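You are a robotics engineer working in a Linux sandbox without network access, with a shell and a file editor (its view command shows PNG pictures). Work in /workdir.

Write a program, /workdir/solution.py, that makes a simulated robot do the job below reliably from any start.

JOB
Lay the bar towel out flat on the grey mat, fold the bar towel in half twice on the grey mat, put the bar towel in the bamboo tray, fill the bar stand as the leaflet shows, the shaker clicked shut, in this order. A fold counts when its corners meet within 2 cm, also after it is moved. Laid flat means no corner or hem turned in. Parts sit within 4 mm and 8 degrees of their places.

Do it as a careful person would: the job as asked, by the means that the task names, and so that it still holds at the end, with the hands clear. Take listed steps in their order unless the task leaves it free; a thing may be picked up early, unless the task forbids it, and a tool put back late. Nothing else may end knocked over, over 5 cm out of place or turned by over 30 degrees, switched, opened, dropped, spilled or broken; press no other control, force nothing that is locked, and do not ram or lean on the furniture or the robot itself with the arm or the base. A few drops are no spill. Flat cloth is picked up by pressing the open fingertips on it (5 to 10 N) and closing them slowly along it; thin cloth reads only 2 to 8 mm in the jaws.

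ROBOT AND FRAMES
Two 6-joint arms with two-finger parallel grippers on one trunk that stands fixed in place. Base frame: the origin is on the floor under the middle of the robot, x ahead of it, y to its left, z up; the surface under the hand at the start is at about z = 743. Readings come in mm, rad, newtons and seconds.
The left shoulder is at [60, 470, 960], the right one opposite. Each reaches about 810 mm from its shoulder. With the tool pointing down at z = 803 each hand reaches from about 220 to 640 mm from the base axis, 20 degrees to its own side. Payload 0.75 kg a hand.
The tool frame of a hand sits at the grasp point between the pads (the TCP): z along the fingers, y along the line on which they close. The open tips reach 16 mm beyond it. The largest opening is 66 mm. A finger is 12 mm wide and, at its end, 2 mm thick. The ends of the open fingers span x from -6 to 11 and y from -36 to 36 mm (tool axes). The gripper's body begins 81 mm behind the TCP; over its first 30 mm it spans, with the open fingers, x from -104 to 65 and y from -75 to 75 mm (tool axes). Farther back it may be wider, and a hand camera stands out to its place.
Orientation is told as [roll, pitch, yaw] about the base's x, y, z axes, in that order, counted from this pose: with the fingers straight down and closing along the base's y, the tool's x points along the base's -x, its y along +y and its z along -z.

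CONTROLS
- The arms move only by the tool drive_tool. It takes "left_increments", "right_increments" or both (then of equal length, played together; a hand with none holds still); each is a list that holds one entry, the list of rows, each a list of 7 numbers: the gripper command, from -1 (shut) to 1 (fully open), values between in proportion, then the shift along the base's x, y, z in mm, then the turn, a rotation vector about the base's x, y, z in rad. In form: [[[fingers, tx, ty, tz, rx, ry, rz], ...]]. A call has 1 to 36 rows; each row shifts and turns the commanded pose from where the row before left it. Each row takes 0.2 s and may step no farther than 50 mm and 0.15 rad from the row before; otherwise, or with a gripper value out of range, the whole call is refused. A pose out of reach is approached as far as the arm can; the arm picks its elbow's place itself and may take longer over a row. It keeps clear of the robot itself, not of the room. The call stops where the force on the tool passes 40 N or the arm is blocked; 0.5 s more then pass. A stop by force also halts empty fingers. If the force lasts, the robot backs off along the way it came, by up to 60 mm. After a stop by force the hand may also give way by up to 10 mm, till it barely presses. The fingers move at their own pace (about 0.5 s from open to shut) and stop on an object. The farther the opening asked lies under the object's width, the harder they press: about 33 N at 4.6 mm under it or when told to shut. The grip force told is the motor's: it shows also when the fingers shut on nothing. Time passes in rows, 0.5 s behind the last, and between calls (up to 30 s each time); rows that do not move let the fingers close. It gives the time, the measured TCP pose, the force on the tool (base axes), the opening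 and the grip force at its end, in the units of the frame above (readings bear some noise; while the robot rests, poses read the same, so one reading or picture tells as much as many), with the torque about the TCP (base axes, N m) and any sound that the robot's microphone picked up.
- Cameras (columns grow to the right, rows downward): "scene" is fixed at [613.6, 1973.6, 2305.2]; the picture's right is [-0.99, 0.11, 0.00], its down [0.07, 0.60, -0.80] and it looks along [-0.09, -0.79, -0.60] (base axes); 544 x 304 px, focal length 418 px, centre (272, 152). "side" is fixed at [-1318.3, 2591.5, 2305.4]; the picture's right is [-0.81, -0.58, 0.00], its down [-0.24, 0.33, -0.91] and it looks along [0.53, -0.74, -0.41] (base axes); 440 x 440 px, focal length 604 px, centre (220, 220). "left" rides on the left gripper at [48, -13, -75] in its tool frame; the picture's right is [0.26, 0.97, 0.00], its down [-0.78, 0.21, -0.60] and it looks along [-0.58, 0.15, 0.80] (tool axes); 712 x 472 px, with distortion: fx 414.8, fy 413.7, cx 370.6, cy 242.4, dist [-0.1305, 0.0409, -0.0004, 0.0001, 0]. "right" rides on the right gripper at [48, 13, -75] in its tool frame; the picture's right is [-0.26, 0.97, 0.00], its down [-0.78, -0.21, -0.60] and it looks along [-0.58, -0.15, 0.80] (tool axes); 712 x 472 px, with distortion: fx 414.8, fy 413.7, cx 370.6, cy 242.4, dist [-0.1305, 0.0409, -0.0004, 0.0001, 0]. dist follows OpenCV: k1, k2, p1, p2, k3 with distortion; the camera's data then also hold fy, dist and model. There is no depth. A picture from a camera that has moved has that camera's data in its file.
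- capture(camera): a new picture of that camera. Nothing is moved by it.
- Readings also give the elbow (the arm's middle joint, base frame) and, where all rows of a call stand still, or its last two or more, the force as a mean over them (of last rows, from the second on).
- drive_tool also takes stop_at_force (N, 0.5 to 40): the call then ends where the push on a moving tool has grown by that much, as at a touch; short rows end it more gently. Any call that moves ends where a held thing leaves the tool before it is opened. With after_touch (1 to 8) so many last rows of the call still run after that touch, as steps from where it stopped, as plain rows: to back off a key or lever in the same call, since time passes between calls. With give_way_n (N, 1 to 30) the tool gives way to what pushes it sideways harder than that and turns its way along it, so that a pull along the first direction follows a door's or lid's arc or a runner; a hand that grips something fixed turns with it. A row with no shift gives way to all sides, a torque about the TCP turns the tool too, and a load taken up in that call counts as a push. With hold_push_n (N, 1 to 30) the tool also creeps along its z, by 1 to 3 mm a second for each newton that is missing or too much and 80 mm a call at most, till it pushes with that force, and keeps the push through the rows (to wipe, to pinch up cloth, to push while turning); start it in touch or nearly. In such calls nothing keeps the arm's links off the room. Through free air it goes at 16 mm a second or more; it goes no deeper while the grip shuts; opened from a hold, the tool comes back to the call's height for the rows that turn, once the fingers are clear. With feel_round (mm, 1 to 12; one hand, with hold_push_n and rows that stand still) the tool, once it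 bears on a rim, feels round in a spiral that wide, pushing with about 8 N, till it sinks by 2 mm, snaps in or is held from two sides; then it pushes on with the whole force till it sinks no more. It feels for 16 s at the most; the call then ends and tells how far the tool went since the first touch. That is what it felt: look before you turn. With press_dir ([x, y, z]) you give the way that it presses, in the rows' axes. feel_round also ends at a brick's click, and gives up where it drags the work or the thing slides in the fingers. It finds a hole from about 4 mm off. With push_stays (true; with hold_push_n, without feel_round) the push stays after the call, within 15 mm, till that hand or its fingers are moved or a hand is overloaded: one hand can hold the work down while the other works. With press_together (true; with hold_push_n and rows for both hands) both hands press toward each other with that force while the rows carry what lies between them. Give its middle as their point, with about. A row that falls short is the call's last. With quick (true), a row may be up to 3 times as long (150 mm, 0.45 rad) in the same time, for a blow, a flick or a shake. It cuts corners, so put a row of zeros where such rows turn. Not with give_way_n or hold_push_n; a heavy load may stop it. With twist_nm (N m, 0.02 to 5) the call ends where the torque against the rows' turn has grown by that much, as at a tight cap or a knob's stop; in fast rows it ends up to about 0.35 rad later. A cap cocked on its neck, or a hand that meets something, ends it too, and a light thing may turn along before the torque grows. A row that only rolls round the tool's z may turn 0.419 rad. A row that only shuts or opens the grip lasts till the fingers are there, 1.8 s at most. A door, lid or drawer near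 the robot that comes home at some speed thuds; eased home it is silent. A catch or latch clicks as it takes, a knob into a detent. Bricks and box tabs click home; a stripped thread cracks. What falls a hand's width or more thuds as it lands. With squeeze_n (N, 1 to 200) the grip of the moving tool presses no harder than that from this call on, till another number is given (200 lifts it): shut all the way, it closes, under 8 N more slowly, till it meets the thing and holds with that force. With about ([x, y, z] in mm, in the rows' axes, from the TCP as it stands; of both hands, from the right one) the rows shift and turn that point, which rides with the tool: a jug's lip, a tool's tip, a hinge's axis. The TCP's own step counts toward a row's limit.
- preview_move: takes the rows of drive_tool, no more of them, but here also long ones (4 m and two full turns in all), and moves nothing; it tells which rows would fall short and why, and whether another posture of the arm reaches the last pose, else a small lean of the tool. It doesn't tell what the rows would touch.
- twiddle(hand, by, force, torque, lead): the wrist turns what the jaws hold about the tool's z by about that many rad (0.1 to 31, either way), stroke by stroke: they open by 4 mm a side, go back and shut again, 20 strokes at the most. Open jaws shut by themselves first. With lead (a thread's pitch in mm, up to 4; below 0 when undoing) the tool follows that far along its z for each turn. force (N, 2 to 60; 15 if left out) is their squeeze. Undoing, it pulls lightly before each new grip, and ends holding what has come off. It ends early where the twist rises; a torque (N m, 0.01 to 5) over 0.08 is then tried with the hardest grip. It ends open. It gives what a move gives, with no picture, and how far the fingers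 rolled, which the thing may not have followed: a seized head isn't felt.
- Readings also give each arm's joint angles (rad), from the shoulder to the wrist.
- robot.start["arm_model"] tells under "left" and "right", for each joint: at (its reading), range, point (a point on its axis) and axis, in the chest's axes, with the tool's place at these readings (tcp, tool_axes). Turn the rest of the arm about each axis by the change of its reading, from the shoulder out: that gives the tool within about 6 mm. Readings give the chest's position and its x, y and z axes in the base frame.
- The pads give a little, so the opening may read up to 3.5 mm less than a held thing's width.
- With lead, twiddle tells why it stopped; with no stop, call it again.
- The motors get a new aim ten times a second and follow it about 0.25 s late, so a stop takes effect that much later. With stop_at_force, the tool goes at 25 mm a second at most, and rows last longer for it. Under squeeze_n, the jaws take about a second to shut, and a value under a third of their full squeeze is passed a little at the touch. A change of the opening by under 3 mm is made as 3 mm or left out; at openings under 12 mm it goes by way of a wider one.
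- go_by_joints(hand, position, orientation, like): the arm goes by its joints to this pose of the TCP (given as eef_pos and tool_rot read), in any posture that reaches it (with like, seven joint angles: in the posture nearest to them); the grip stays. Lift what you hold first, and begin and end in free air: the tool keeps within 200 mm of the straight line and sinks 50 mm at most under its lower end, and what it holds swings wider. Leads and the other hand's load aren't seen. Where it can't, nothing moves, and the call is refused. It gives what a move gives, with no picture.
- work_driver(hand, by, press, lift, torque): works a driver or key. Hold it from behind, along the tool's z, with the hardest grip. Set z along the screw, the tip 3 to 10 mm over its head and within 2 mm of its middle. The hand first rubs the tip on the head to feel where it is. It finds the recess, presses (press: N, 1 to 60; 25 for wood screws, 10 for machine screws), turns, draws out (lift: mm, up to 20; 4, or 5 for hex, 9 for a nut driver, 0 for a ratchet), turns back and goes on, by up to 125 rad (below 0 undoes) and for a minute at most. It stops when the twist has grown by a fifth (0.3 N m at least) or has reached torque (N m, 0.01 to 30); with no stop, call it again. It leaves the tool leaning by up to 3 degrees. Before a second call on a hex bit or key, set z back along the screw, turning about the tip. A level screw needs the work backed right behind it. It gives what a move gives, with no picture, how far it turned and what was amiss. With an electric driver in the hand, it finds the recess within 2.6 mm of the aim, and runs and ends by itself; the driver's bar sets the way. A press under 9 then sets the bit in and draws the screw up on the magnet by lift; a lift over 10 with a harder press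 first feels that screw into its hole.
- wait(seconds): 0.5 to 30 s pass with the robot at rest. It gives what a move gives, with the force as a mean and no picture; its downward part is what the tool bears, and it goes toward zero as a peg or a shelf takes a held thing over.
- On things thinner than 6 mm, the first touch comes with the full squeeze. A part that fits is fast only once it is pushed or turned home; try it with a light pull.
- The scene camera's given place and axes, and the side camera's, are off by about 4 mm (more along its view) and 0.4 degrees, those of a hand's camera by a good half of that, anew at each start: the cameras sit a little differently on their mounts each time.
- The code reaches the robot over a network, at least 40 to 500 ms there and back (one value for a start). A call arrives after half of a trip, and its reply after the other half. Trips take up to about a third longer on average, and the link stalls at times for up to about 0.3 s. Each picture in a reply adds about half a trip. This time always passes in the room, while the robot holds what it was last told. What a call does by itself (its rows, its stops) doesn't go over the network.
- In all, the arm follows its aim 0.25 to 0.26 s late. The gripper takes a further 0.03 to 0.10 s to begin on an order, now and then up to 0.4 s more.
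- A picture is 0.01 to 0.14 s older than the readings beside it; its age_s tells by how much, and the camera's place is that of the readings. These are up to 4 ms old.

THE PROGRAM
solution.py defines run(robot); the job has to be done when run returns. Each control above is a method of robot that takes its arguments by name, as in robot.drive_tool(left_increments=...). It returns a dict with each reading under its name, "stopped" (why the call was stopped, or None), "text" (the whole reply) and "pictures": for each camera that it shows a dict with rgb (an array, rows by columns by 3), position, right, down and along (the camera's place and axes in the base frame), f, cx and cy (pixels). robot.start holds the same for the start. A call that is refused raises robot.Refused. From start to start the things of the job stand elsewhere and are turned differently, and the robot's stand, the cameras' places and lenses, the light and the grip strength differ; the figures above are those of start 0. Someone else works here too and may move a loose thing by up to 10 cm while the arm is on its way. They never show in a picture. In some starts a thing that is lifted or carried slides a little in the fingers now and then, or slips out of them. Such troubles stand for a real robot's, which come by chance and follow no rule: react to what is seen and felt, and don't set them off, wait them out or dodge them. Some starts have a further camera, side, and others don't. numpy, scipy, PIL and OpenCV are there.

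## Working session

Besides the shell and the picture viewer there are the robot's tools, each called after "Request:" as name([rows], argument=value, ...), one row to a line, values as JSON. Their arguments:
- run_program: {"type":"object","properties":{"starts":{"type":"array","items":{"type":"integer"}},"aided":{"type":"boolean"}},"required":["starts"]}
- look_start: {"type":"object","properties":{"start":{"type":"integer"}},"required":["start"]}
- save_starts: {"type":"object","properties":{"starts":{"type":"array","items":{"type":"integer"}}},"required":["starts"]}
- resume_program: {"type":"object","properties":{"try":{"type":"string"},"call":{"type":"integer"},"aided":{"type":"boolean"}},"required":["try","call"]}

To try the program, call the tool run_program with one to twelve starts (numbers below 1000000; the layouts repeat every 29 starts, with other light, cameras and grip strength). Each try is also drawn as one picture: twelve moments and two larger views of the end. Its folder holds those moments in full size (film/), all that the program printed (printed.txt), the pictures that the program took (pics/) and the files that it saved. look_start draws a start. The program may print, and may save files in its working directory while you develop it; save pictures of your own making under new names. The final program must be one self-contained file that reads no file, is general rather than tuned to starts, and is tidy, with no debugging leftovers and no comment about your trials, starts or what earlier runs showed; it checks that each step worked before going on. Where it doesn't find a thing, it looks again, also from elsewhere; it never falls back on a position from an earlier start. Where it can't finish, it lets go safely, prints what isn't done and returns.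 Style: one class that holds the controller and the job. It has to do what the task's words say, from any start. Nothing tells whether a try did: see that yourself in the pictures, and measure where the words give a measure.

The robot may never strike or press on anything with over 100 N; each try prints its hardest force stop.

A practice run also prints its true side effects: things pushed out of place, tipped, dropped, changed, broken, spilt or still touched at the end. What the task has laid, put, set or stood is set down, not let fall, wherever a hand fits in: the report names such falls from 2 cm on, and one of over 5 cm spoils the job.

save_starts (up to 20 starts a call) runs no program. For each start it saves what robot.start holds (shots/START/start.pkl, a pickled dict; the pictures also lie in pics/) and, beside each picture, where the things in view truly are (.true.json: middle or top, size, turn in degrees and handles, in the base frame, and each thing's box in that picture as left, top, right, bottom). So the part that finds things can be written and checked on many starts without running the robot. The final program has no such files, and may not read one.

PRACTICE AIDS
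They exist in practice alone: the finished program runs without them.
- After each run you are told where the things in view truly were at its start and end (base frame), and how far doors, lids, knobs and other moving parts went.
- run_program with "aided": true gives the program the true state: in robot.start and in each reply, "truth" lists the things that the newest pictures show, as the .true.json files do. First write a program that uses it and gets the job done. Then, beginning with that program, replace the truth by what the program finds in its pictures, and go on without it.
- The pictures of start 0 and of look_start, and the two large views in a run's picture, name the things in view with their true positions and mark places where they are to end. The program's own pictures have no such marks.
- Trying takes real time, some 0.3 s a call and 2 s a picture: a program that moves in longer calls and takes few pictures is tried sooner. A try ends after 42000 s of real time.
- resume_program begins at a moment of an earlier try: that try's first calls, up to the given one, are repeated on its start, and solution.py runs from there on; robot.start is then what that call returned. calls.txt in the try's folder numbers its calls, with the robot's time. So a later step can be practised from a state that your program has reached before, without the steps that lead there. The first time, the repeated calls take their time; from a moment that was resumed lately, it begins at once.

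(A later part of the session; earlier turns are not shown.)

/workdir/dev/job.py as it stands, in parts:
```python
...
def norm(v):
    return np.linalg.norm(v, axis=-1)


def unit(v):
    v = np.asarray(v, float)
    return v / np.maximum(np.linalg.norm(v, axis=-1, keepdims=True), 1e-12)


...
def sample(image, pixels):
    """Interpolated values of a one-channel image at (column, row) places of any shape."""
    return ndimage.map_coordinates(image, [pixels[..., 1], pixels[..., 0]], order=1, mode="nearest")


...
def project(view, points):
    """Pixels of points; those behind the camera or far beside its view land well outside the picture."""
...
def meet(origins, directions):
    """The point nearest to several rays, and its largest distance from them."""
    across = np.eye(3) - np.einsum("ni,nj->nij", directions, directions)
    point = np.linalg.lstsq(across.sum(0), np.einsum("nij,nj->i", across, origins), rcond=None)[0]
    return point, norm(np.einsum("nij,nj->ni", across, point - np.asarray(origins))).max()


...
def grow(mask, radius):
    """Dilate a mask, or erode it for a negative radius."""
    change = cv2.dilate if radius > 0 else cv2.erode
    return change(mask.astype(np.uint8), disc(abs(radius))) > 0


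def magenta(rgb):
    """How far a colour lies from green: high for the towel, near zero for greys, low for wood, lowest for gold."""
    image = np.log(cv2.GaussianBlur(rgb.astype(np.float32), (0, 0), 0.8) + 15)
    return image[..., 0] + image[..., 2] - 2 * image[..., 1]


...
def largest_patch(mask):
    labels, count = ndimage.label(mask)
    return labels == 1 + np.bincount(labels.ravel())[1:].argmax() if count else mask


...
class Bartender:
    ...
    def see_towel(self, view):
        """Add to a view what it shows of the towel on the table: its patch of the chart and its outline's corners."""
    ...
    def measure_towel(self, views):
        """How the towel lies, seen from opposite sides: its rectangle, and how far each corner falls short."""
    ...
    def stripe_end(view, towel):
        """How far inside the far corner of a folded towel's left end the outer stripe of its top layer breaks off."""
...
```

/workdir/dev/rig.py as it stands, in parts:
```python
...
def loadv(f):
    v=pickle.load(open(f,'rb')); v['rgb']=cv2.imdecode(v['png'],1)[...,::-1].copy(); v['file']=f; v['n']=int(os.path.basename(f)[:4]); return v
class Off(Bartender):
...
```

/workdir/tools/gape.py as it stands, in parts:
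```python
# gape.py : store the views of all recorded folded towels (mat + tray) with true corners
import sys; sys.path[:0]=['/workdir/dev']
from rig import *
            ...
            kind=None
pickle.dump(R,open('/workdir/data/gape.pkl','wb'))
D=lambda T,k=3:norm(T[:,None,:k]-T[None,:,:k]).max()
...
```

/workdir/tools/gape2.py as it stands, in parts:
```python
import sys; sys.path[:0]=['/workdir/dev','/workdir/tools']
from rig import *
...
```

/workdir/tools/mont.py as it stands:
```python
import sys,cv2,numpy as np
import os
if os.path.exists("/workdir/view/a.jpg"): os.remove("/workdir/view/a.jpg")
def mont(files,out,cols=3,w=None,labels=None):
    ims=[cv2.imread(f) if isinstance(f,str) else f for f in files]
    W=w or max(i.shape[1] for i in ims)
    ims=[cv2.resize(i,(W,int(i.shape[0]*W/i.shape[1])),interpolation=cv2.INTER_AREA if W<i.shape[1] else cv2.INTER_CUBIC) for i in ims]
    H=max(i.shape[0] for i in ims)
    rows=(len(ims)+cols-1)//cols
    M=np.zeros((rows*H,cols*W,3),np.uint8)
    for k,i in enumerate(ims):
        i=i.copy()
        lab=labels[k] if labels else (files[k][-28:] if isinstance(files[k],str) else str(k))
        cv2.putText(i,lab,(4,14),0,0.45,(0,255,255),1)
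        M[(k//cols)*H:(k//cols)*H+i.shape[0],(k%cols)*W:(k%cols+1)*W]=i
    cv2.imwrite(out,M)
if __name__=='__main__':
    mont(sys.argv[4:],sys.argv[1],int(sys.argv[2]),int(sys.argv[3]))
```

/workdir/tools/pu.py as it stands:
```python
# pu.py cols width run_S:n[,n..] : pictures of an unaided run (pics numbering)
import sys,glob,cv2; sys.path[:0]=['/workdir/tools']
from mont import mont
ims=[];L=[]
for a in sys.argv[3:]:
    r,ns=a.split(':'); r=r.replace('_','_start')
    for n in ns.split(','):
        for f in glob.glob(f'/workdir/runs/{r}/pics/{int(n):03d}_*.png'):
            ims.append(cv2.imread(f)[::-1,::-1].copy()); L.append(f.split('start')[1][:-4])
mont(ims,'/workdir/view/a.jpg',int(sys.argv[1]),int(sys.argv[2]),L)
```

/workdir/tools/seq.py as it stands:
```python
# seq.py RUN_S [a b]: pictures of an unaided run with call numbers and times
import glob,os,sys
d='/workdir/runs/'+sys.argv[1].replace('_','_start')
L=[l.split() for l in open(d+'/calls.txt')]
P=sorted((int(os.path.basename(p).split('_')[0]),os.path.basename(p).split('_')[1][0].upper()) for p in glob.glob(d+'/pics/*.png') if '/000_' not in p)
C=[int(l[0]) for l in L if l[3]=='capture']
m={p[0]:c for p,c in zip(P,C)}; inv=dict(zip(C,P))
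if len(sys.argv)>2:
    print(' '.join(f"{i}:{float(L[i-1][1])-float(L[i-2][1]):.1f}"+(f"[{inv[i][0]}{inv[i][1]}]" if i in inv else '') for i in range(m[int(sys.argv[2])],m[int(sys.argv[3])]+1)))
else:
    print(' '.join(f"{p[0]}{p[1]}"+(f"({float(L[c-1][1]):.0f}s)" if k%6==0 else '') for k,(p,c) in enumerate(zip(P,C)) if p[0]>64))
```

View /workdir/view/a.jpg

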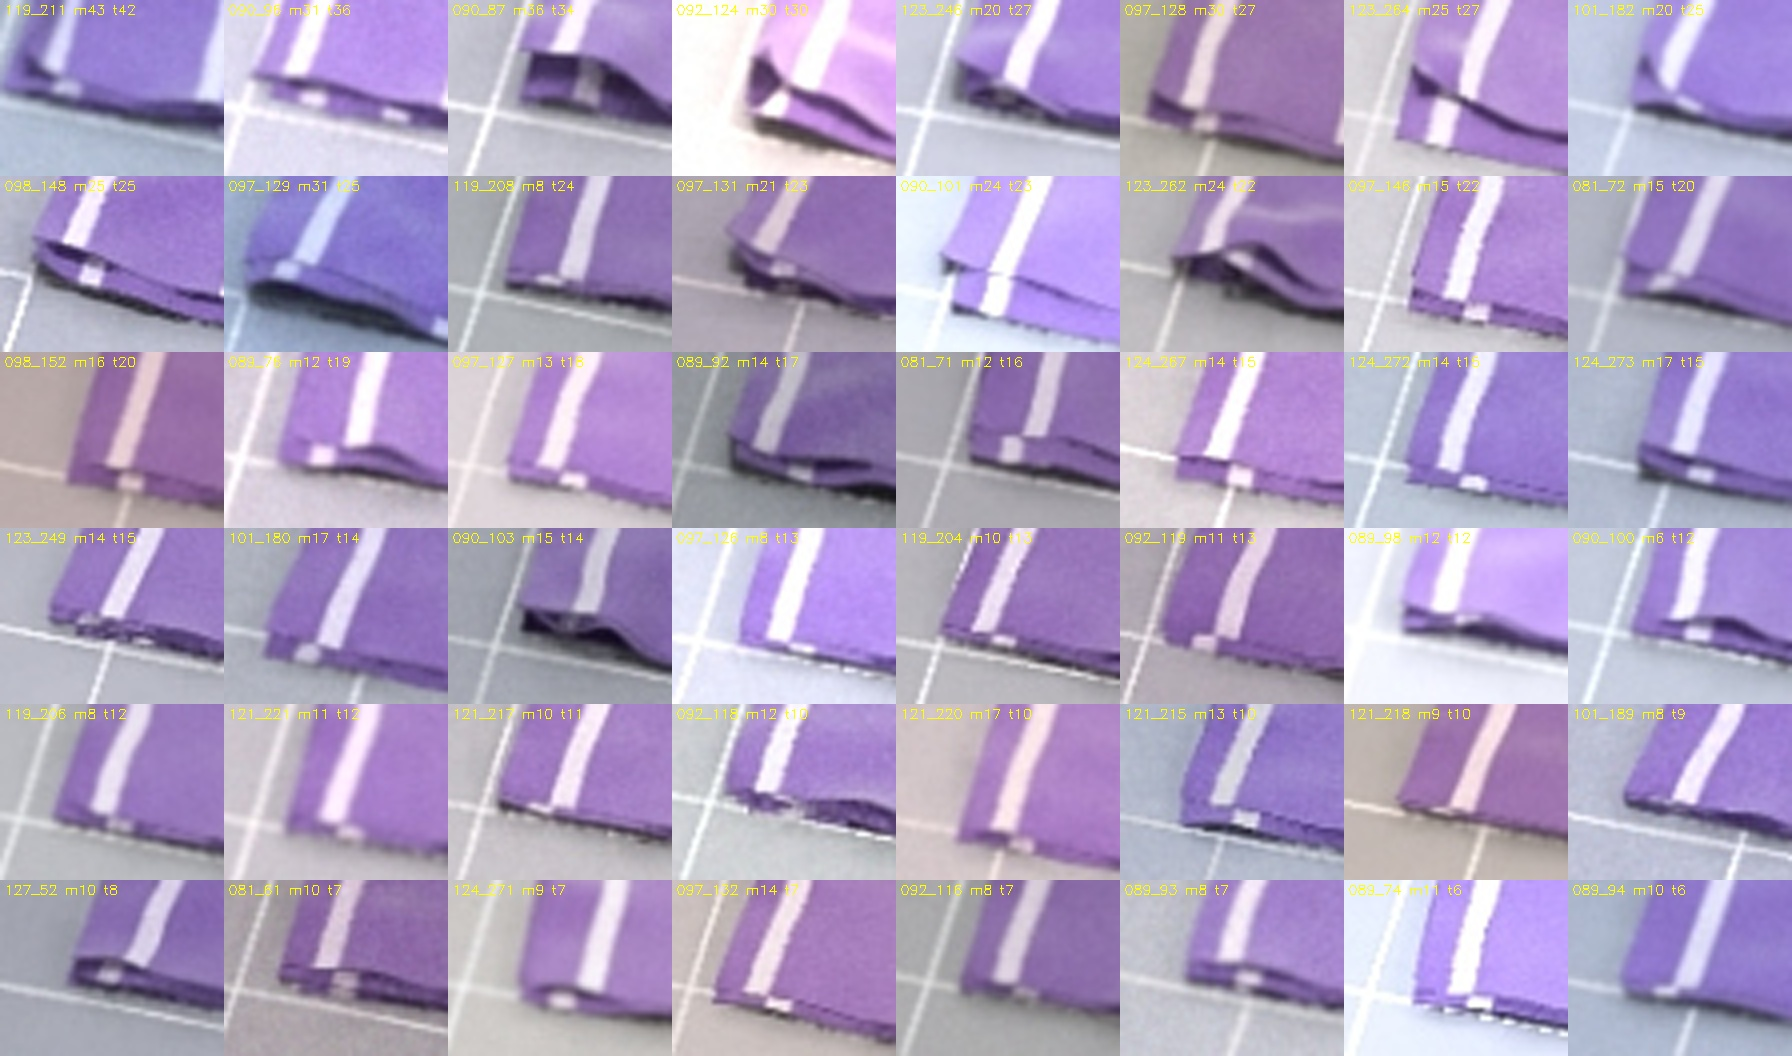

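```bash
cd /workdir && cat > tools/gape3.py <<'EOF'
import sys; sys.path[:0]=['/workdir/dev','/workdir/tools']
from rig import *
R=pickle.load(open('/workdir/data/gape.pkl','rb'))
D=lambda T,k=3:norm(T[:,None,:k]-T[None,:,:k]).max()
A=sorted([r for r in R if 'tray' in r and r['tray']['ok']],key=lambda r:-D(r['tray']['T']))
out=[]
for r in A:
    b=Off(r['d']); b.say=lambda *a:0; margin=15.3 if r['idx'][3] in(1,2) else 23.3; o=dict(name=r['d'][14:].replace('start',''),margin=margin)
    for kind in('mat','tray'):
        vs=[b.see_towel(loadv(f)) for f in r[kind]['files']]; t=b.measure_towel(vs)
        corner=t["points"][(t["points"]@t["axes"]@[0.6,1,0]).argmax()]
        E=np.array([b.stripe_end(v,t) for v in vs]); P=corner-E@t['axes'].T[:2]
        eyes=np.array([v['eye'] for v in vs]); X,miss=meet(eyes,unit(P-eyes))
        T=r[kind]['T']
        o[kind]=dict(E=E-[margin,0],X=(X-corner)@t['axes']+[margin,0,0],miss=miss,D=D(T),T=(T-corner)@t['axes'],el=np.degrees(np.arcsin(unit(eyes-corner)[:,2])))
    out.append(o)
pickle.dump(out,open('/workdir/data/gape3.pkl','wb'))
EOF
time python3 tools/gape3.py; python3 - <<'EOF'
import pickle,numpy as np
O=pickle.load(open('/workdir/data/gape3.pkl','rb'))
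f=lambda a:','.join('%3d'%x for x in np.round(a))
print(O[0]['mat']['el'],O[0]['tray']['el'])
for i,o in enumerate(O):
    if i<24 or o['mat']['X'][2]>8 or o['tray']['X'][2]>11:
        print('%-8s'%o['name'],' | '.join('d%2d top %s est %s'%(o[k]['D'],f(o[k]['T'][3]),f(o[k]['X'])) for k in('mat','tray')))
for k in('mat','tray'):
    Z=np.array([o[k]['X'] for o in O[17:]]); print(k,np.percentile(Z,[2,10,50,90,98],axis=0).T.round(1))
EOF
```

```text
[49.10957141 50.31487763] [81.86568133 52.20675546]
119_211  d43 top  -1, -4, 19 est   6,-54,-50 | d42 top   0, -3, 18 est  -1, -2, 10
090_96   d31 top   9, -4,  2 est   7, -5,  5 | d36 top  12,-14,  4 est  11,-11,  7
090_87   d36 top   5, -5, 22 est   3, -6, 21 | d34 top   2,-11, 25 est   0, -8, 18
092_124  d30 top  -2, -9, 28 est   6,  5, 21 | d30 top  -7,-26, 19 est   7, -3,  7
123_246  d20 top   7, -1, 19 est   8,  1, 13 | d27 top  16,-20, 16 est  15,-16, 12
097_128  d30 top   2, -1, 14 est   2, -1,  8 | d27 top   1, -4, 16 est  -1, -3, 11
123_264  d25 top  -3,-15, 17 est   5,-12, 13 | d27 top  -3,-22, 20 est   1,-17, 29
101_182  d20 top  -1,-11, 16 est   4, -2, 11 | d25 top  -5,-21, 18 est   1,-10, 12
098_148  d25 top   8, -3, 14 est   7, -4, 13 | d25 top   6, -9, 16 est   2, -7, 16
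097_129  d31 top   3,  0,  9 est   4,  6, 19 | d25 top   4,-13,  6 est   2, -8, 15
119_208  d 8 top   3, -3,  5 est   2, -1,  5 | d24 top  14,-19,  4 est  13,-14,  9
097_131  d21 top  10, -8, 19 est   9, -5, 13 | d23 top  10,-15, 20 est   7,-10, 18
090_101  d24 top  12,-16,  9 est  11, -3,  2 | d23 top   9,-20, 12 est   7, -4,  8
123_262  d24 top   8,  4, 12 est   9,  0, 14 | d22 top  13,-12, 12 est  11,-14, 16
097_146  d15 top   0, -4,  8 est  -1, -4,  5 | d22 top  10,-18, 15 est   9,-16, 11
081_72   d15 top   6,-10,  7 est   7, -1,  5 | d20 top   4,-19, 10 est   2,-11, 20
098_152  d16 top   1, -6,  3 est  -2, -6,  4 | d20 top   6,-19,  7 est   4,-15,  9
089_76   d12 top  -5, -5,  8 est  -5, -3, 11 | d19 top  -2,-18, 10 est  -3,-15, 15
090_99   d20 top   4,  3,  6 est   2,  3,  6 | d18 top   4, -2,  9 est   2,  0,  7
097_130  d17 top   5, -4,  6 est   2, -3,  5 | d18 top  10,-16,  6 est   8, -3,  8
097_127  d13 top   1, -2,  4 est   0, -2,  5 | d18 top   7,-17,  6 est   5,-16, 11
092_106  d22 top   4, -4, 10 est   3, -6,  7 | d18 top   8,-16, 10 est   4,-15, 13
089_74   d23 top   3,-12,  4 est   2,-12, 10 | d17 top   1,-16,  6 est   7, -2,  3
089_92   d14 top   7,  1, 13 est   6,  2, 10 | d17 top   2, -8, 19 est   1, -6, 13
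101_159  d18 top   3, -1, 18 est   3, -1,  7 | d16 top   0, -4, 19 est   1, -4, 12
081_71   d12 top   2, -8,  7 est   1, -5, 11 | d16 top   3,-15, 12 est   1,-12, 11
121_222  d17 top   4, -6,  7 est   3, -5,  5 | d16 top   6,-12, 14 est   3,-10, 13
124_267  d14 top   2, -4,  5 est   3, -7,  5 | d15 top   4,-16,  8 est   3,-15, 11
124_270  d24 top  -3, -4,  5 est   4,-10, 13 | d15 top   4, -3,  3 est   7, -3,  7
123_248  d17 top   2, -8,  7 est   1, -9,  7 | d15 top   4,-16,  9 est   1,-13, 21
124_276  d 9 top   5, -3,  6 est   2, -4,  4 | d15 top   6,-14,  9 est   4,-12, 13
119_212  d32 top   2, -5, 32 est   2, -7, 19 | d15 top   1, -1, 18 est   0, -1, 11
124_273  d17 top   4,  1, 12 est   3, -1,  9 | d15 top   0, -6, 14 est  -2, -5, 14
090_90   d15 top   3,  4, 15 est   4,  2,  9 | d15 top   3, -1, 18 est   3,  0,  9
119_209  d17 top   1, -8, 12 est   0, -5,  7 | d15 top   1, -9, 14 est  -1, -5, 12
101_174  d15 top -12,  0,  7 est  -9, -3,  9 | d14 top -11, -9,  9 est -11, -9, 13
101_180  d17 top   4, -5,  5 est   2, -4,  5 | d14 top   5,-14, 11 est   1,-10, 19
124_268  d14 top   0, -1,  2 est  -1, -2,  5 | d14 top   4,-12,  8 est   2,-14, 11
090_103  d15 top   5,  5, 15 est   3,  2, 15 | d14 top   9, -7, 14 est   5, -5, 20
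089_95   d15 top   6,  2, 15 est   5,  3, 12 | d14 top   3, -7, 16 est   1, -3,  9
097_133  d15 top   0, -5,  4 est  -1, -5,  7 | d13 top   0,-13,  8 est   0,-11, 12
123_244  d20 top   5,  1,  7 est   4, -3,  7 | d13 top   2, -2, 12 est   0, -2, 11
092_119  d11 top   3, -3,  1 est   3, -4,  4 | d13 top   4,-10,  7 est   3, -8, 15
089_98   d12 top   2,  0, 11 est   0, -1,  9 | d12 top   1, -9, 12 est   0, -7,  9
092_123  d16 top   4, -9,  4 est   2, -8,  6 | d12 top   4,-11,  7 est   3,-12, 13
092_125  d11 top   3, -5,  3 est   2, -3,  8 | d12 top   4,-12,  7 est   1,-12, 12
089_75   d11 top   3, -5,  4 est   1, -5,  9 | d12 top   3,-11,  8 est  -1,-12, 13
121_221  d11 top   3, -5,  4 est   1, -5,  3 | d12 top   5,-11,  8 est   2,-10, 11
089_93   d 9 top   1,  0,  6 est   5, -3, 15 | d12 top  -3, -2, 13 est  -2, -4, 18
124_275  d17 top   2,-15,  7 est   1,-13, 10 | d11 top   5, -8, 10 est   2, -7, 14
097_134  d 9 top  -1, -7,  4 est  -1, -7, 10 | d11 top  -2, -9,  8 est  -4, -8, 18
092_122  d12 top   5, -2,  6 est   3, -1,  6 | d11 top   4, -9,  9 est   2, -6, 14
097_145  d21 top   4, -8,  2 est   2, -6,  7 | d10 top   3, -9,  8 est   1, -8, 11
121_220  d17 top   2, -3,  3 est   1, -4,  4 | d10 top   3, -8,  8 est   1, -8, 15
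090_97   d 6 top   0,  0,  3 est   0, -4,  4 | d10 top   3, -9,  8 est   0,-11, 13
089_94   d 8 top   1, -1,  4 est   0, -3,  2 | d10 top   3, -9,  8 est   0, -8, 11
101_189  d 8 top   3,  0,  4 est   2,  1,  5 | d 9 top   0, -3,  8 est  -2, -2, 11
090_102  d 7 top   0, -5,  9 est   7, -7, 20 | d 9 top   6, -8, 12 est   5, -4, 14
127_52   d10 top   0, -2,  9 est   1, -5, 10 | d 8 top  -4, -3,  9 est  -5, -4, 11
121_232  d15 top   4, -2,  1 est   2, -4,  5 | d 8 top   5, -7,  6 est   1, -7, 13
123_250  d 9 top   2,  1,  7 est   2,  0,  6 | d 8 top   4,  0, 11 est   1, -1, 11
127_57   d 6 top   4, -2,  4 est   2, -2,  7 | d 7 top   0, -5,  8 est  -2, -4, 11
089_93   d 8 top   3,  0,  6 est   1, -4,  7 | d 7 top   3, -6,  7 est   1, -5, 11
101_158  d12 top   5,  1,  5 est   6, -5, 12 | d 7 top   1,  0,  8 est  -1, -2, 13
092_105  d 7 top   4, -1,  4 est   2, -2,  4 | d 6 top   2,  0,  7 est  -2, -2, 12
mat [[-4.7 -0.5  1.7  4.3  6.5]
 [-9.9 -6.6 -3.5 -0.1  2.2]
 [ 1.8  2.8  5.4 10.  15.5]]
tray [[ -5.4  -2.9   0.2   4.2   6.6]
 [-14.9 -11.9  -5.9  -1.7  -0.2]
 [  5.2   7.2  10.5  14.   18.9]]
real	0m38.309s
user	0m35.970s
sys	0m1.169s
```

```bash
cd /workdir; python3 tools/seq.py 140_348 | tr ' ' '\n' | awk -F'[LR]' '$1<990' | sed 's/([0-9]*s)//' | tr '\n' ' '; echo; echo; python3 tools/seq.py 140_333 | tr ' ' '\n' | awk -F'[LR]' '$1<590' | sed 's/([0-9]*s)//' | tr '\n' ' '
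```

```text
67L 69L 72L 74L 77R 80L 81R 83R 86R 103L 105L 122R 124R 139L 140R 142L 145R 147L 149R 151L 160R 175L 176R 178L 180R 182L 184R 212L 217L 224L 225R 230L 231R 233R 235R 249L 257L 258R 260R 262R 277L 285L 293L 295L 308R 310R 324R 331L 332R 334L 336R 339L 341R 343L 352L 361L 373L 381R 394L 395R 397L 399R 401L 403R 406L 414R 424R 448L 449R 451R 453R 467L 475L 476R 478R 480R 493L 501L 508L 515L 518L 531R 533R 547L 548R 550L 552R 554L 556R 558L 566R 580L 581R 583L 585R 587L 589R 591L 601L 609R 623L 624R 626L 628R 630L 632R 634L 643R 657L 658R 660L 662R 664L 666R 668L 676R 690L 691R 693L 695R 697L 699R 701L 709R 723L 724R 726L 728R 730L 732R 756L 760L 767L 768R 772L 773R 775R 777R 791L 798L 800L 812R 814R 828R 835L 836R 838R 840R 855L 862L 869L 876L 878L 885L 887L 902R 904R 917L 918R 920L 922R 924L 926R 928L 935R 948L 949R 951L 953R 955L 957R 959L 967R 980L 981R 983L 985R 987L 989R 

67L 69L 72L 74L 77R 80L 81R 83R 86R 104L 113L 115L 130R 132R 147R 155L 156R 158R 160R 176L 184L 192L 194L 208R 210R 224L 225R 227L 229R 231L 233R 235L 243R 256L 257R 259L 261R 263L 265R 267L 275R 284R 298L 299R 301L 303R 305L 307R 309L 319L 326R 339L 340R 342L 344R 346L 348R 350L 359R 372L 373R 376L 378R 380L 382R 384L 391R 404L 405R 407L 409R 411L 413R 415R 417R 432L 433R 435L 437R 439L 441R 443L 452R 466L 467R 470L 472R 474L 476R 503L 507L 515L 516R 520L 521R 523R 525R 539L 546L 548L 563R 565R 578L 579R 581L 583R 586L 588R 
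```

```bash
cd /workdir && python3 tools/pu.py 6 320 140_348:140,176,212,217,224,225,258,332,395,449,476,548,581,624,658,691,724,760,767,768,836,918,949,981 && cp view/a.jpg view/b.jpg && python3 tools/pu.py 6 320 140_333:104,113,130,147,176,184,192,208,225,257,299,340,373,405,433,467,503,507,515,516,539,546,563,579
```

```text
(no output)
```

View /workdir/view/b.jpg

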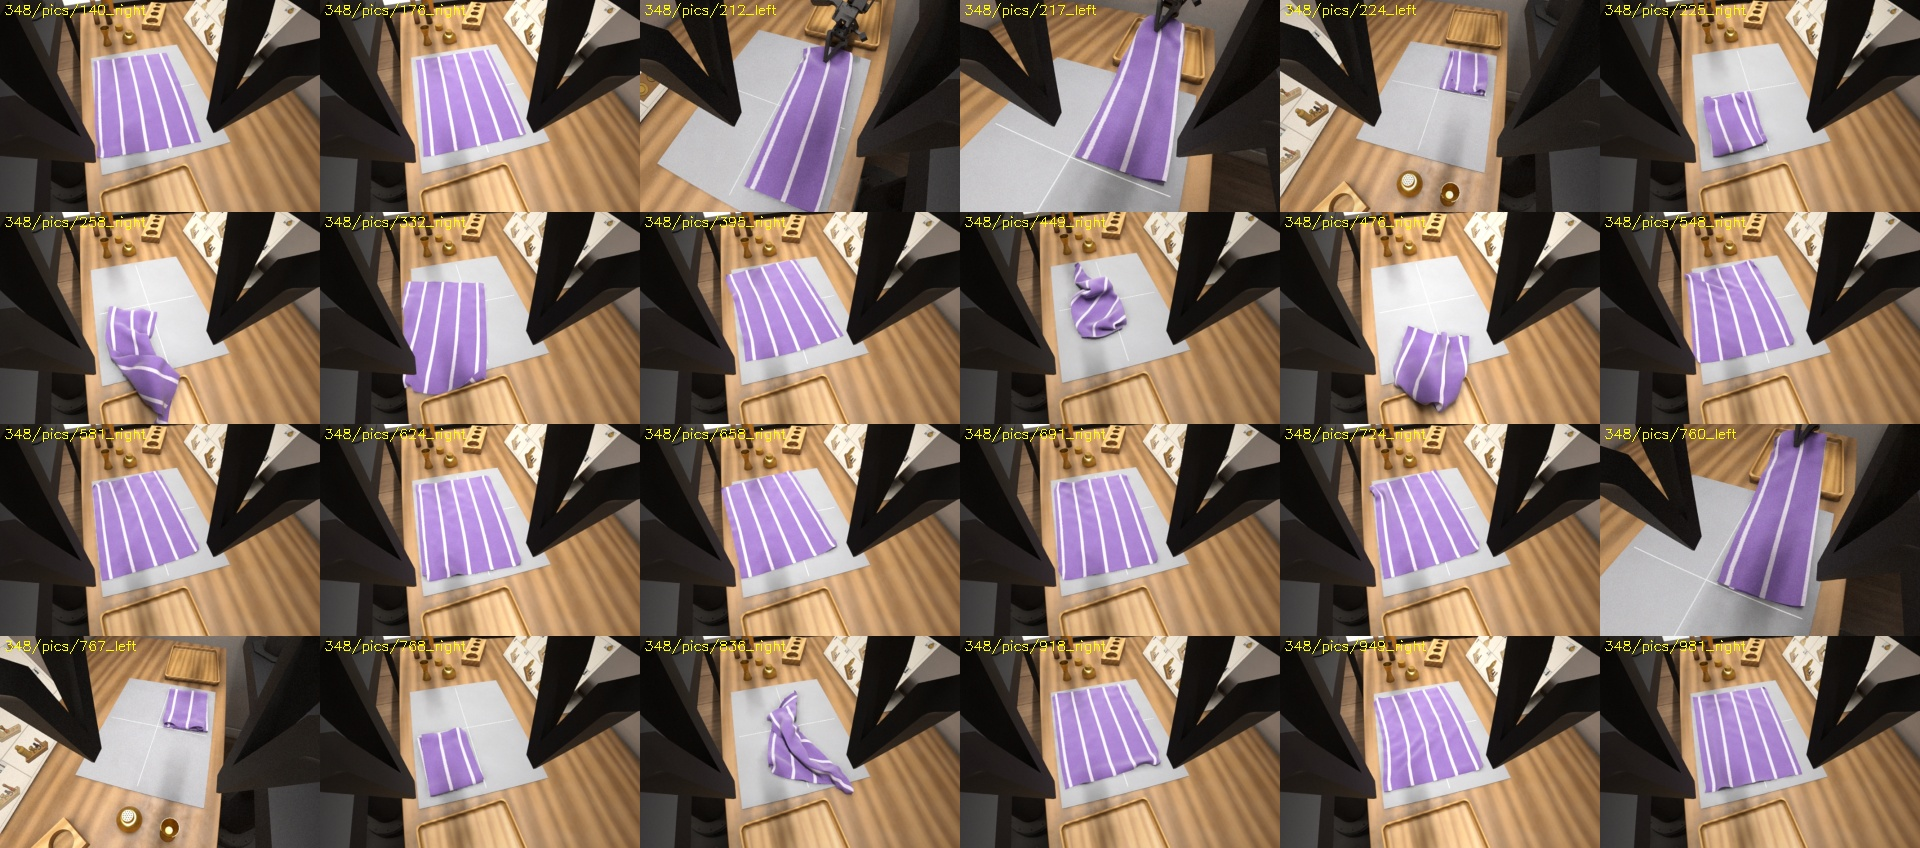

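View /workdir/view/a.jpg

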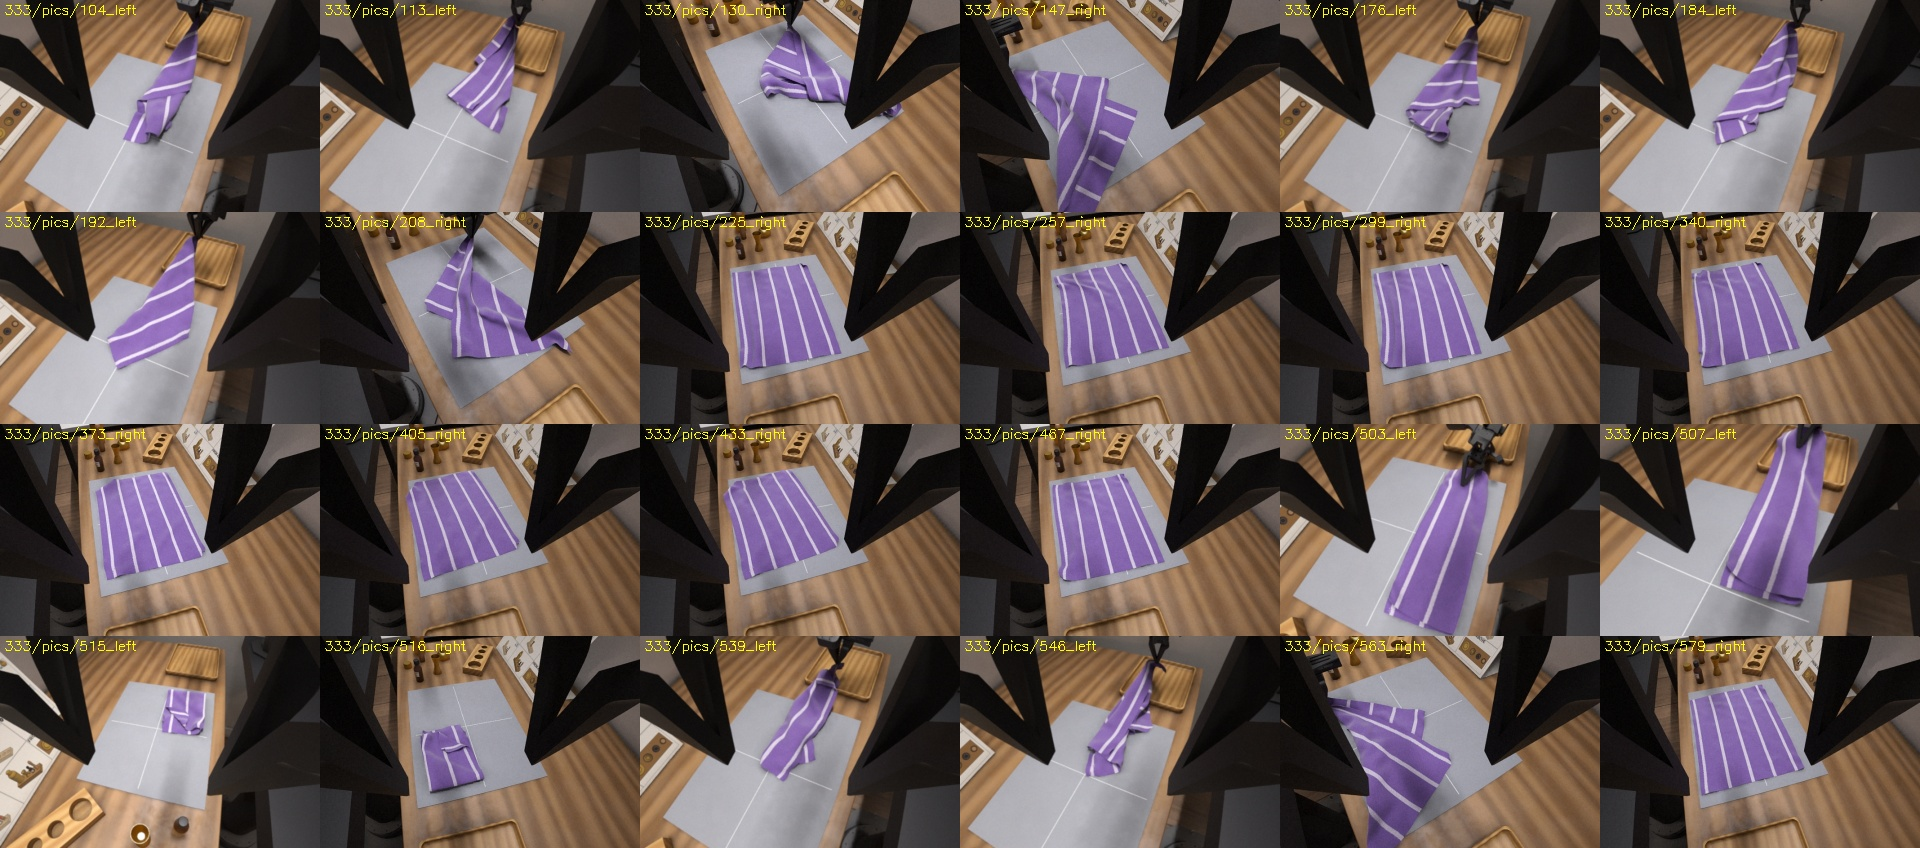

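```bash
cd /workdir && cat > tools/zt.py <<'EOF'
# zt.py cols width run_S:n[,n..] : zoom on the towel in pictures of an unaided run
import sys,glob,cv2,numpy as np; sys.path[:0]=['/workdir/tools','/workdir/dev']
from mont import mont
from job import magenta,largest_patch,grow
ims=[];L=[]
for a in sys.argv[3:]:
    r,ns=a.split(':'); r=r.replace('_','_start')
    for n in ns.split(','):
        for f in glob.glob(f'/workdir/runs/{r}/pics/{int(n):03d}_*.png'):
            im=cv2.imread(f)[::-1,::-1].copy(); m=largest_patch(grow(grow((magenta(im[...,::-1])>0.3)&(im.max(2)>70),-1),8)); c=np.argwhere(m); lo,hi=c.min(0),c.max(0)
            s=int((hi-lo).max()/2)+4; y,x=(lo+hi)//2; ims.append(cv2.getRectSubPix(im,(2*s,2*s),(int(x),int(y)))); L.append(f.split('start')[1][:-4])
mont(ims,'/workdir/view/a.jpg',int(sys.argv[1]),int(sys.argv[2]),L)
EOF
python3 tools/zt.py 5 380 140_348:224,767,1027 140_333:515 140_327:229 140_348:225,768,1028 140_333:516 140_327:230
```

```text
(no output)
```

View /workdir/view/a.jpg

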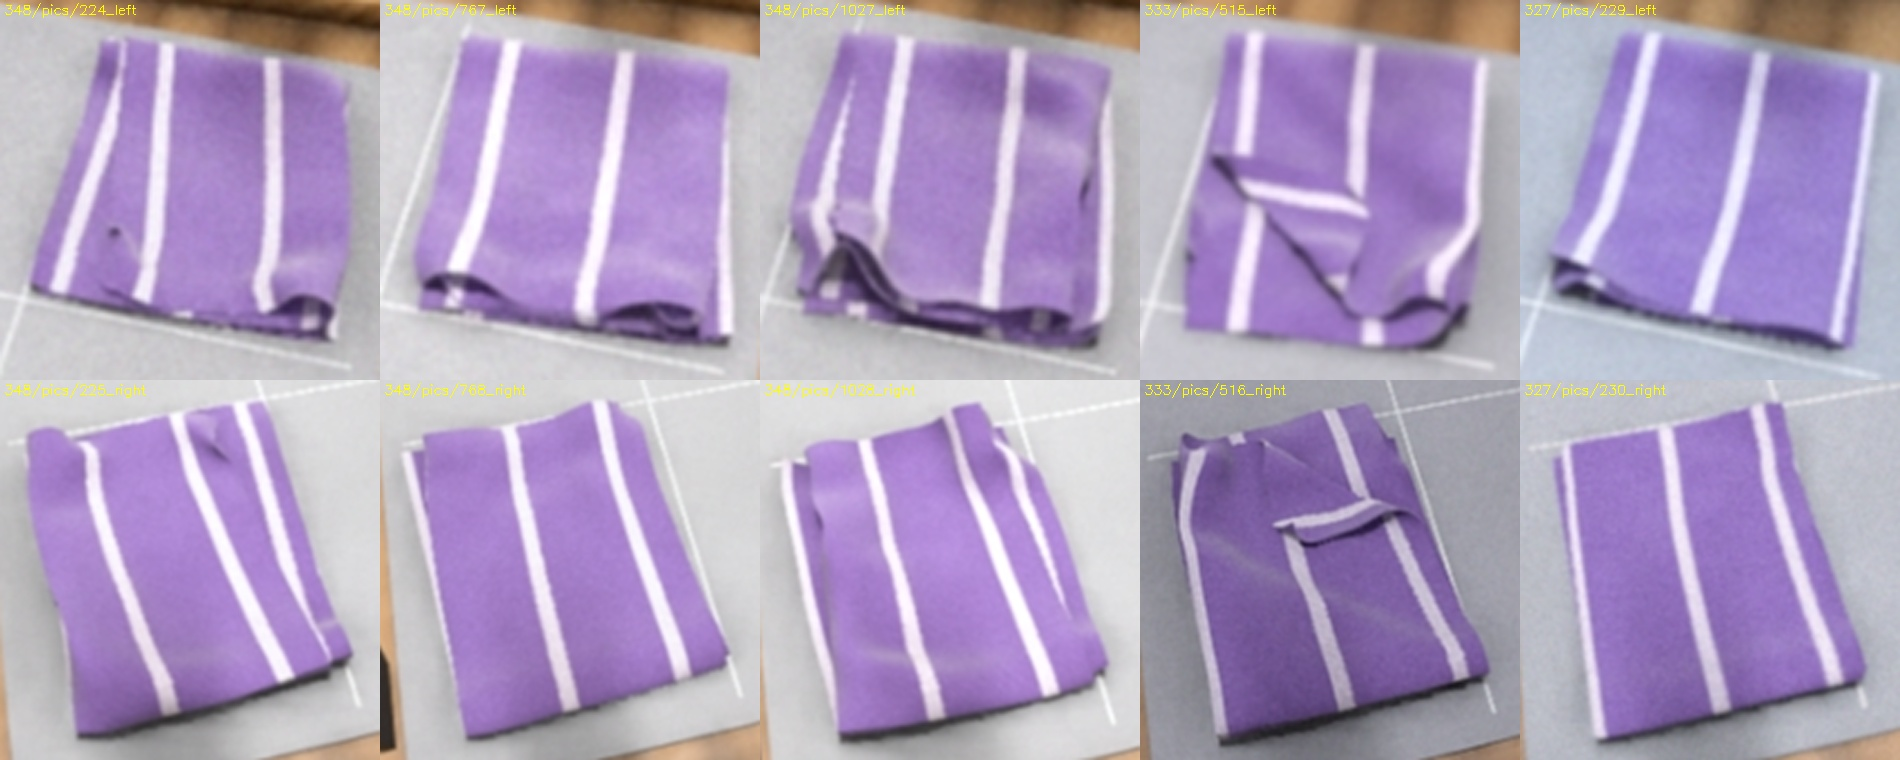

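```bash
cd /workdir && cat > tools/gape4.py <<'EOF'
import sys; sys.path[:0]=['/workdir/dev','/workdir/tools']
from rig import *
R=pickle.load(open('/workdir/data/gape.pkl','rb'))
D=lambda T,k=3:norm(T[:,None,:k]-T[None,:,:k]).max()
A=sorted([r for r in R if 'tray' in r and r['tray']['ok']],key=lambda r:-D(r['tray']['T']))
O=pickle.load(open('/workdir/data/gape3.pkl','rb'))
for r,o in zip(A,O):
    b=Off(r['d']); b.say=lambda *a:0
    vs=[b.see_towel(loadv(f)) for f in r['mat']['files']]; t=b.measure_towel(vs); v=vs[0]
    pts=t['corner']+np.dstack(np.mgrid[-140:15,-60:12])@t['axes'].T[:2]
    o['blue']=sample(v['rgb'][...,2].astype(np.float32),project(v,pts)); o['red']=sample(v['rgb'][...,0].astype(np.float32),project(v,pts))
    o['flat']=eval(r['flat'][:r['flat'].index(']')+1]); o['off']=float(r['flat'].split()[-1]); o['lays']=r['lays']; o['idx']=r['idx']; o['Tflat']=r['Tflat']
pickle.dump(O,open('/workdir/data/gape4.pkl','wb'))
EOF
python3 tools/gape4.py; python3 - <<'EOF'
import pickle,numpy as np
O=pickle.load(open('/workdir/data/gape4.pkl','rb'))
d=np.array([o['tray']['D'] for o in O]); dm=np.array([o['mat']['D'] for o in O]); bad=d>20.5
F=np.array([o['flat'] for o in O])
for k,n in enumerate(('near-left','near-right','far-left','far-right')):
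    print(n,[(lo,hi,int((bad&m).sum()),int(m.sum())) for lo,hi in((-200,37),(37,60),(60,74),(74,200)) for m in[(F[:,k]>=lo)&(F[:,k]<hi)]])
off=np.array([o['off'] for o in O]); print('off',[(lo,hi,int((bad&m).sum()),int(m.sum())) for lo,hi in((0,5),(5,8),(8,11),(11,20)) for m in[(off>=lo)&(off<hi)]])
L=np.array([o['lays'] for o in O]); print('lays',[(l,int((bad&m).sum()),int(m.sum())) for l in range(1,7) for m in[L==l]])
print('top corner id',[(l,int((bad&m).sum()),int(m.sum())) for l in range(4) for m in[np.array([o['idx'][3]==l for o in O])]])
for w in (25,40,60):
  for th in (0.6,0.7,0.8):
    a=np.array([(o['red'][140-w:,20:]<th*np.median(o['red'][20:130,:35])).sum() for o in O]); i=np.argsort(-a)
    print(w,th,' '.join(('*' if bad[j] else '+' if dm[j]>20.5 else '')+str(a[j]) for j in i[:22]))
EOF
```

```text
near-left [(-200, 37, 4, 9), (37, 60, 1, 5), (60, 74, 3, 10), (74, 200, 7, 89)]
near-right [(-200, 37, 3, 4), (37, 60, 1, 7), (60, 74, 3, 21), (74, 200, 8, 81)]
far-left [(-200, 37, 0, 0), (37, 60, 0, 0), (60, 74, 0, 2), (74, 200, 15, 111)]
far-right [(-200, 37, 0, 0), (37, 60, 1, 2), (60, 74, 4, 7), (74, 200, 10, 104)]
off [(0, 5, 0, 28), (5, 8, 4, 44), (8, 11, 3, 22), (11, 20, 8, 19)]
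lays [(1, 5, 71), (2, 5, 21), (3, 2, 12), (4, 2, 4), (5, 1, 1), (6, 0, 1)]
top corner id [(0, 2, 19), (1, 1, 4), (2, 8, 72), (3, 4, 18)]
25 0.6 +365 *338 *330 *290 *253 *244 225 224 +207 *186 171 164 *154 128 127 123 110 109 107 106 103 96
25 0.7 +487 *477 *432 *354 *340 *299 294 284 279 +261 *254 239 236 *231 207 205 194 190 177 160 153 *151
25 0.8 *616 *532 +531 *429 424 *404 375 *349 *346 334 332 *330 324 323 +317 290 277 273 *261 257 233 223
40 0.6 *598 *547 *520 +484 *423 402 351 +340 *338 322 310 274 *267 260 254 *241 230 217 195 173 164 158
40 0.7 *804 +698 *694 *632 511 507 *485 479 *460 447 +431 381 367 365 *361 342 *337 324 319 281 278 275
40 0.8 *983 *878 816 +796 *759 593 585 *572 *556 +527 525 511 *480 480 479 478 *458 449 439 436 434 406
60 0.6 *836 *668 *654 *627 +572 526 509 *490 488 481 +477 446 390 361 *358 *336 332 318 303 *272 271 249
60 0.7 *1076 *892 +850 827 *816 736 *724 654 *646 627 +604 590 531 531 *493 *485 476 460 455 446 *428 409
60 0.8 *1293 *1205 1175 *1009 +1009 *890 856 +803 803 *771 767 760 718 688 677 665 *657 *654 635 633 *611 582
```

```bash
cd /workdir && python3 - <<'EOF'
import pickle,numpy as np,glob,os,re
O=pickle.load(open('/workdir/data/gape4.pkl','rb'))
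for i,o in enumerate(O):
    a=(o['red'][115:,20:]<0.6*np.median(o['red'][20:130,:35])).sum()
    cm,ct=(np.linalg.norm(o[k]['E'].mean(0)) for k in('mat','tray')); X=o['tray']['X']; t3=np.linalg.norm(X-[0,0,7]); z=o['mat']['X'][2]
    if i<17 or a>140 or max(cm,ct)>13.5 or t3>16 or z>11.5: print('%-8s d%2d/%2d now %2d %2d | dark %3d z %2d t2 %2d t3 %2d'%(o['name'],o['mat']['D'],o['tray']['D'],cm,ct,a,z,np.linalg.norm(X[:2]),t3),o['flat'],int(o['off']))
print()
for d in sorted(glob.glob('runs/*_start*')):
    if not 89<=int(d[5:8])<=127 or int(d[5:8]) in(98,101,119) or not os.path.exists(d+'/out.txt'): continue
    s=[];L=open(d+'/out.txt').read().split('\n')
    for l in L:
        if 'flat?' in l: f=l[l.index('flat?')+5:]; sc=eval(f[:f.index(']')+1]); s.append('%d%s/%d'%(min(sc),'abcd'[np.argmin(sc)],float(f.split()[-1])))
        elif 'MARK flat' in l: s.append('F')
        elif 'any corner' in l: s.append('A')
        elif re.search(r'\] hem (-?1) left',l): s.append('far' if 'hem 1' in l else 'near')
    if sum('/' in x for x in s)>1: print(d[5:].replace('start',''),' '.join(s[1:]))
EOF
```

```text
119_211  d43/42 now 47  0 | dark  74 z -49 t2  2 t3  3 [81, 75, 83, 81] 8
090_96   d31/36 now  9 15 | dark  26 z  4 t2 15 t3 15 [84, 68, 87, 81] 6
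090_87   d36/34 now  9  4 | dark 330 z 21 t2  8 t3 13 [25, 86, 82, 83] 13
092_124  d30/30 now  9  7 | dark 338 z 21 t2  7 t3  7 [79, 23, 87, 72] 11
123_246  d20/27 now  9 21 | dark 244 z 12 t2 21 t3 22 [56, 81, 83, 64] 11
097_128  d30/27 now  3  1 | dark  58 z  7 t2  3 t3  5 [31, 84, 81, 78] 6
123_264  d25/27 now 13 10 | dark  82 z 13 t2 16 t3 27 [71, -100, 79, 81] 12
101_182  d20/25 now  6  7 | dark  89 z 10 t2 10 t3 11 [82, 35, 79, 86] 15
098_148  d25/25 now  9  6 | dark 186 z 12 t2  7 t3 11 [-25, 87, 83, 73] 13
097_129  d31/25 now  9  6 | dark 253 z 19 t2  8 t3 11 [81, 87, 80, 80] 6
119_208  d 8/24 now  2 19 | dark  53 z  4 t2 19 t3 19 [60, 61, 77, 79] 8
097_131  d21/23 now 13 12 | dark 154 z 12 t2 12 t3 16 [83, 73, 77, 42] 7
090_101  d24/23 now 11  9 | dark  46 z  1 t2  8 t3  8 [69, 88, 78, 79] 8
123_262  d24/22 now 11 17 | dark 290 z 13 t2 17 t3 19 [26, 85, 81, 72] 13
097_146  d15/22 now  3 16 | dark   3 z  5 t2 18 t3 18 [85, 58, 87, 81] 13
081_72   d15/20 now  7  7 | dark  54 z  4 t2 10 t3 17 [81, 86, 80, 83] 6
098_152  d16/20 now  5 13 | dark   0 z  4 t2 15 t3 15 [82, 84, 85, 80] 4
089_76   d12/19 now  4 11 | dark  14 z 11 t2 15 t3 17 [83, 79, 64, 83] 4
097_127  d13/18 now  1 14 | dark   0 z  5 t2 16 t3 16 [82, 61, 87, 81] 10
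092_106  d22/18 now  6 12 | dark  44 z  6 t2 15 t3 16 [7, 80, 88, 84] 9
127_81   d 7/16 now  3 14 | dark  28 z  5 t2 15 t3 16 [80, 68, 81, 84] 7
124_270  d24/15 now 11  8 | dark 207 z 12 t2  7 t3  7 [82, 84, 86, 81] 3
123_248  d17/15 now  9  8 | dark  56 z  7 t2 12 t3 19 [79, 77, 83, 77] 2
119_212  d32/15 now  9  3 | dark 365 z 18 t2  0 t3  4 [72, 74, 80, 65] 13
090_90   d15/15 now  5  5 | dark 164 z  8 t2  3 t3  4 [87, 85, 83, 80] 6
090_103  d15/14 now  5  9 | dark 224 z 15 t2  6 t3 14 [74, 56, 87, 80] 9
089_95   d15/14 now  7  2 | dark 225 z 12 t2  2 t3  3 [50, 83, 83, 60] 11
089_93   d 9/12 now  8  0 | dark 171 z 15 t2  5 t3 12 [31, 52, 80, 47] 13
124_275  d17/11 now 13  5 | dark 109 z  9 t2  7 t3 10 [87, 72, 88, 85] 6
090_102  d 7/ 9 now 13  7 | dark 123 z 19 t2  6 t3  9 [79, 82, 77, 82] 10
101_158  d12/ 7 now  8  1 | dark 106 z 12 t2  2 t3  6 [87, 82, 79, 87] 8

089_74 78d/3 F A 78a/3 F
089_75 -20a/12 F A A A 77d/8 F
089_76 84c/1 F A 68b/20 far -42a/21 far 64c/4 F
089_77 A 80b/5 F A A A 12b/8 F
089_89 82d/2 F A A A A A 76c/6 F
089_92 A A A A A A A 55a/14 near 62c/18 far 82d/5 F
089_93 72a/6 F A A 67b/34 far 31a/13 F
089_94 79c/2 F A A 78c/5 F
089_95 A A 34a/18 far 50a/11 F A A A A A A
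089_98 79b/5 F A 77d/5 F
090_103 80a/7 F A -100b/36 far 56b/9 F
090_87 A A 56a/15 far 25a/13 F
090_90 A A A A -41b/30 far -7b/22 far 80d/6 F
092_118 80d/2 F A A A A 65a/33 far 81c/7 F
092_122 -100d/74 far near -100d/74 A 76b/5 F
092_124 A A 81a/6 F A A A A A A 23b/11 F
097_129 A A A -1a/60 far 35a/18 far 80c/6 F
097_130 A A 53b/106 far near -46a/120 A 81c/4 F
097_131 -31d/68 near 47b/89 far 16b/36 far A A 42d/7 F
097_134 41a/14 far 19a/16 far -21a/14 far 66b/10 far -7a/18 far -17b/18 A 70b/16 F
097_135 82a/4 F A A A A A A A A A A A A A A -4c/24 far 2a/23 far -100c/15 F
123_244 A A 73d/3 far 9b/25 far 65d/7 F
123_246 A A 64b/16 far 56a/11 F
123_248 80c/10 far 77b/2 F
123_249 70a/10 far 81d/9 F
123_250 54b/10 far -19b/17 far 81d/5 F
123_251 62b/9 far 77a/4 F
123_261 78b/12 far 75d/3 F
123_262 66a/3 far -20a/19 far A A 26a/13 F
123_263 36b/12 far 79b/3 F
123_264 52b/8 far -45b/36 far 38a/14 far -100b/12 F
123_265 80d/4 far 71a/9 F
123_266 A 83d/2 far 80b/8 F
124_269 A A A 21a/104 far near -100a/47 far 55b/10 F
124_275 -46a/24 far 79c/11 F A A A A A A A A A A A 12b/13 9b/13 far 72b/6 F
124_277 79b/5 F A A A 77d/4 F
127_52 -18b/21 far 54a/8 F
```

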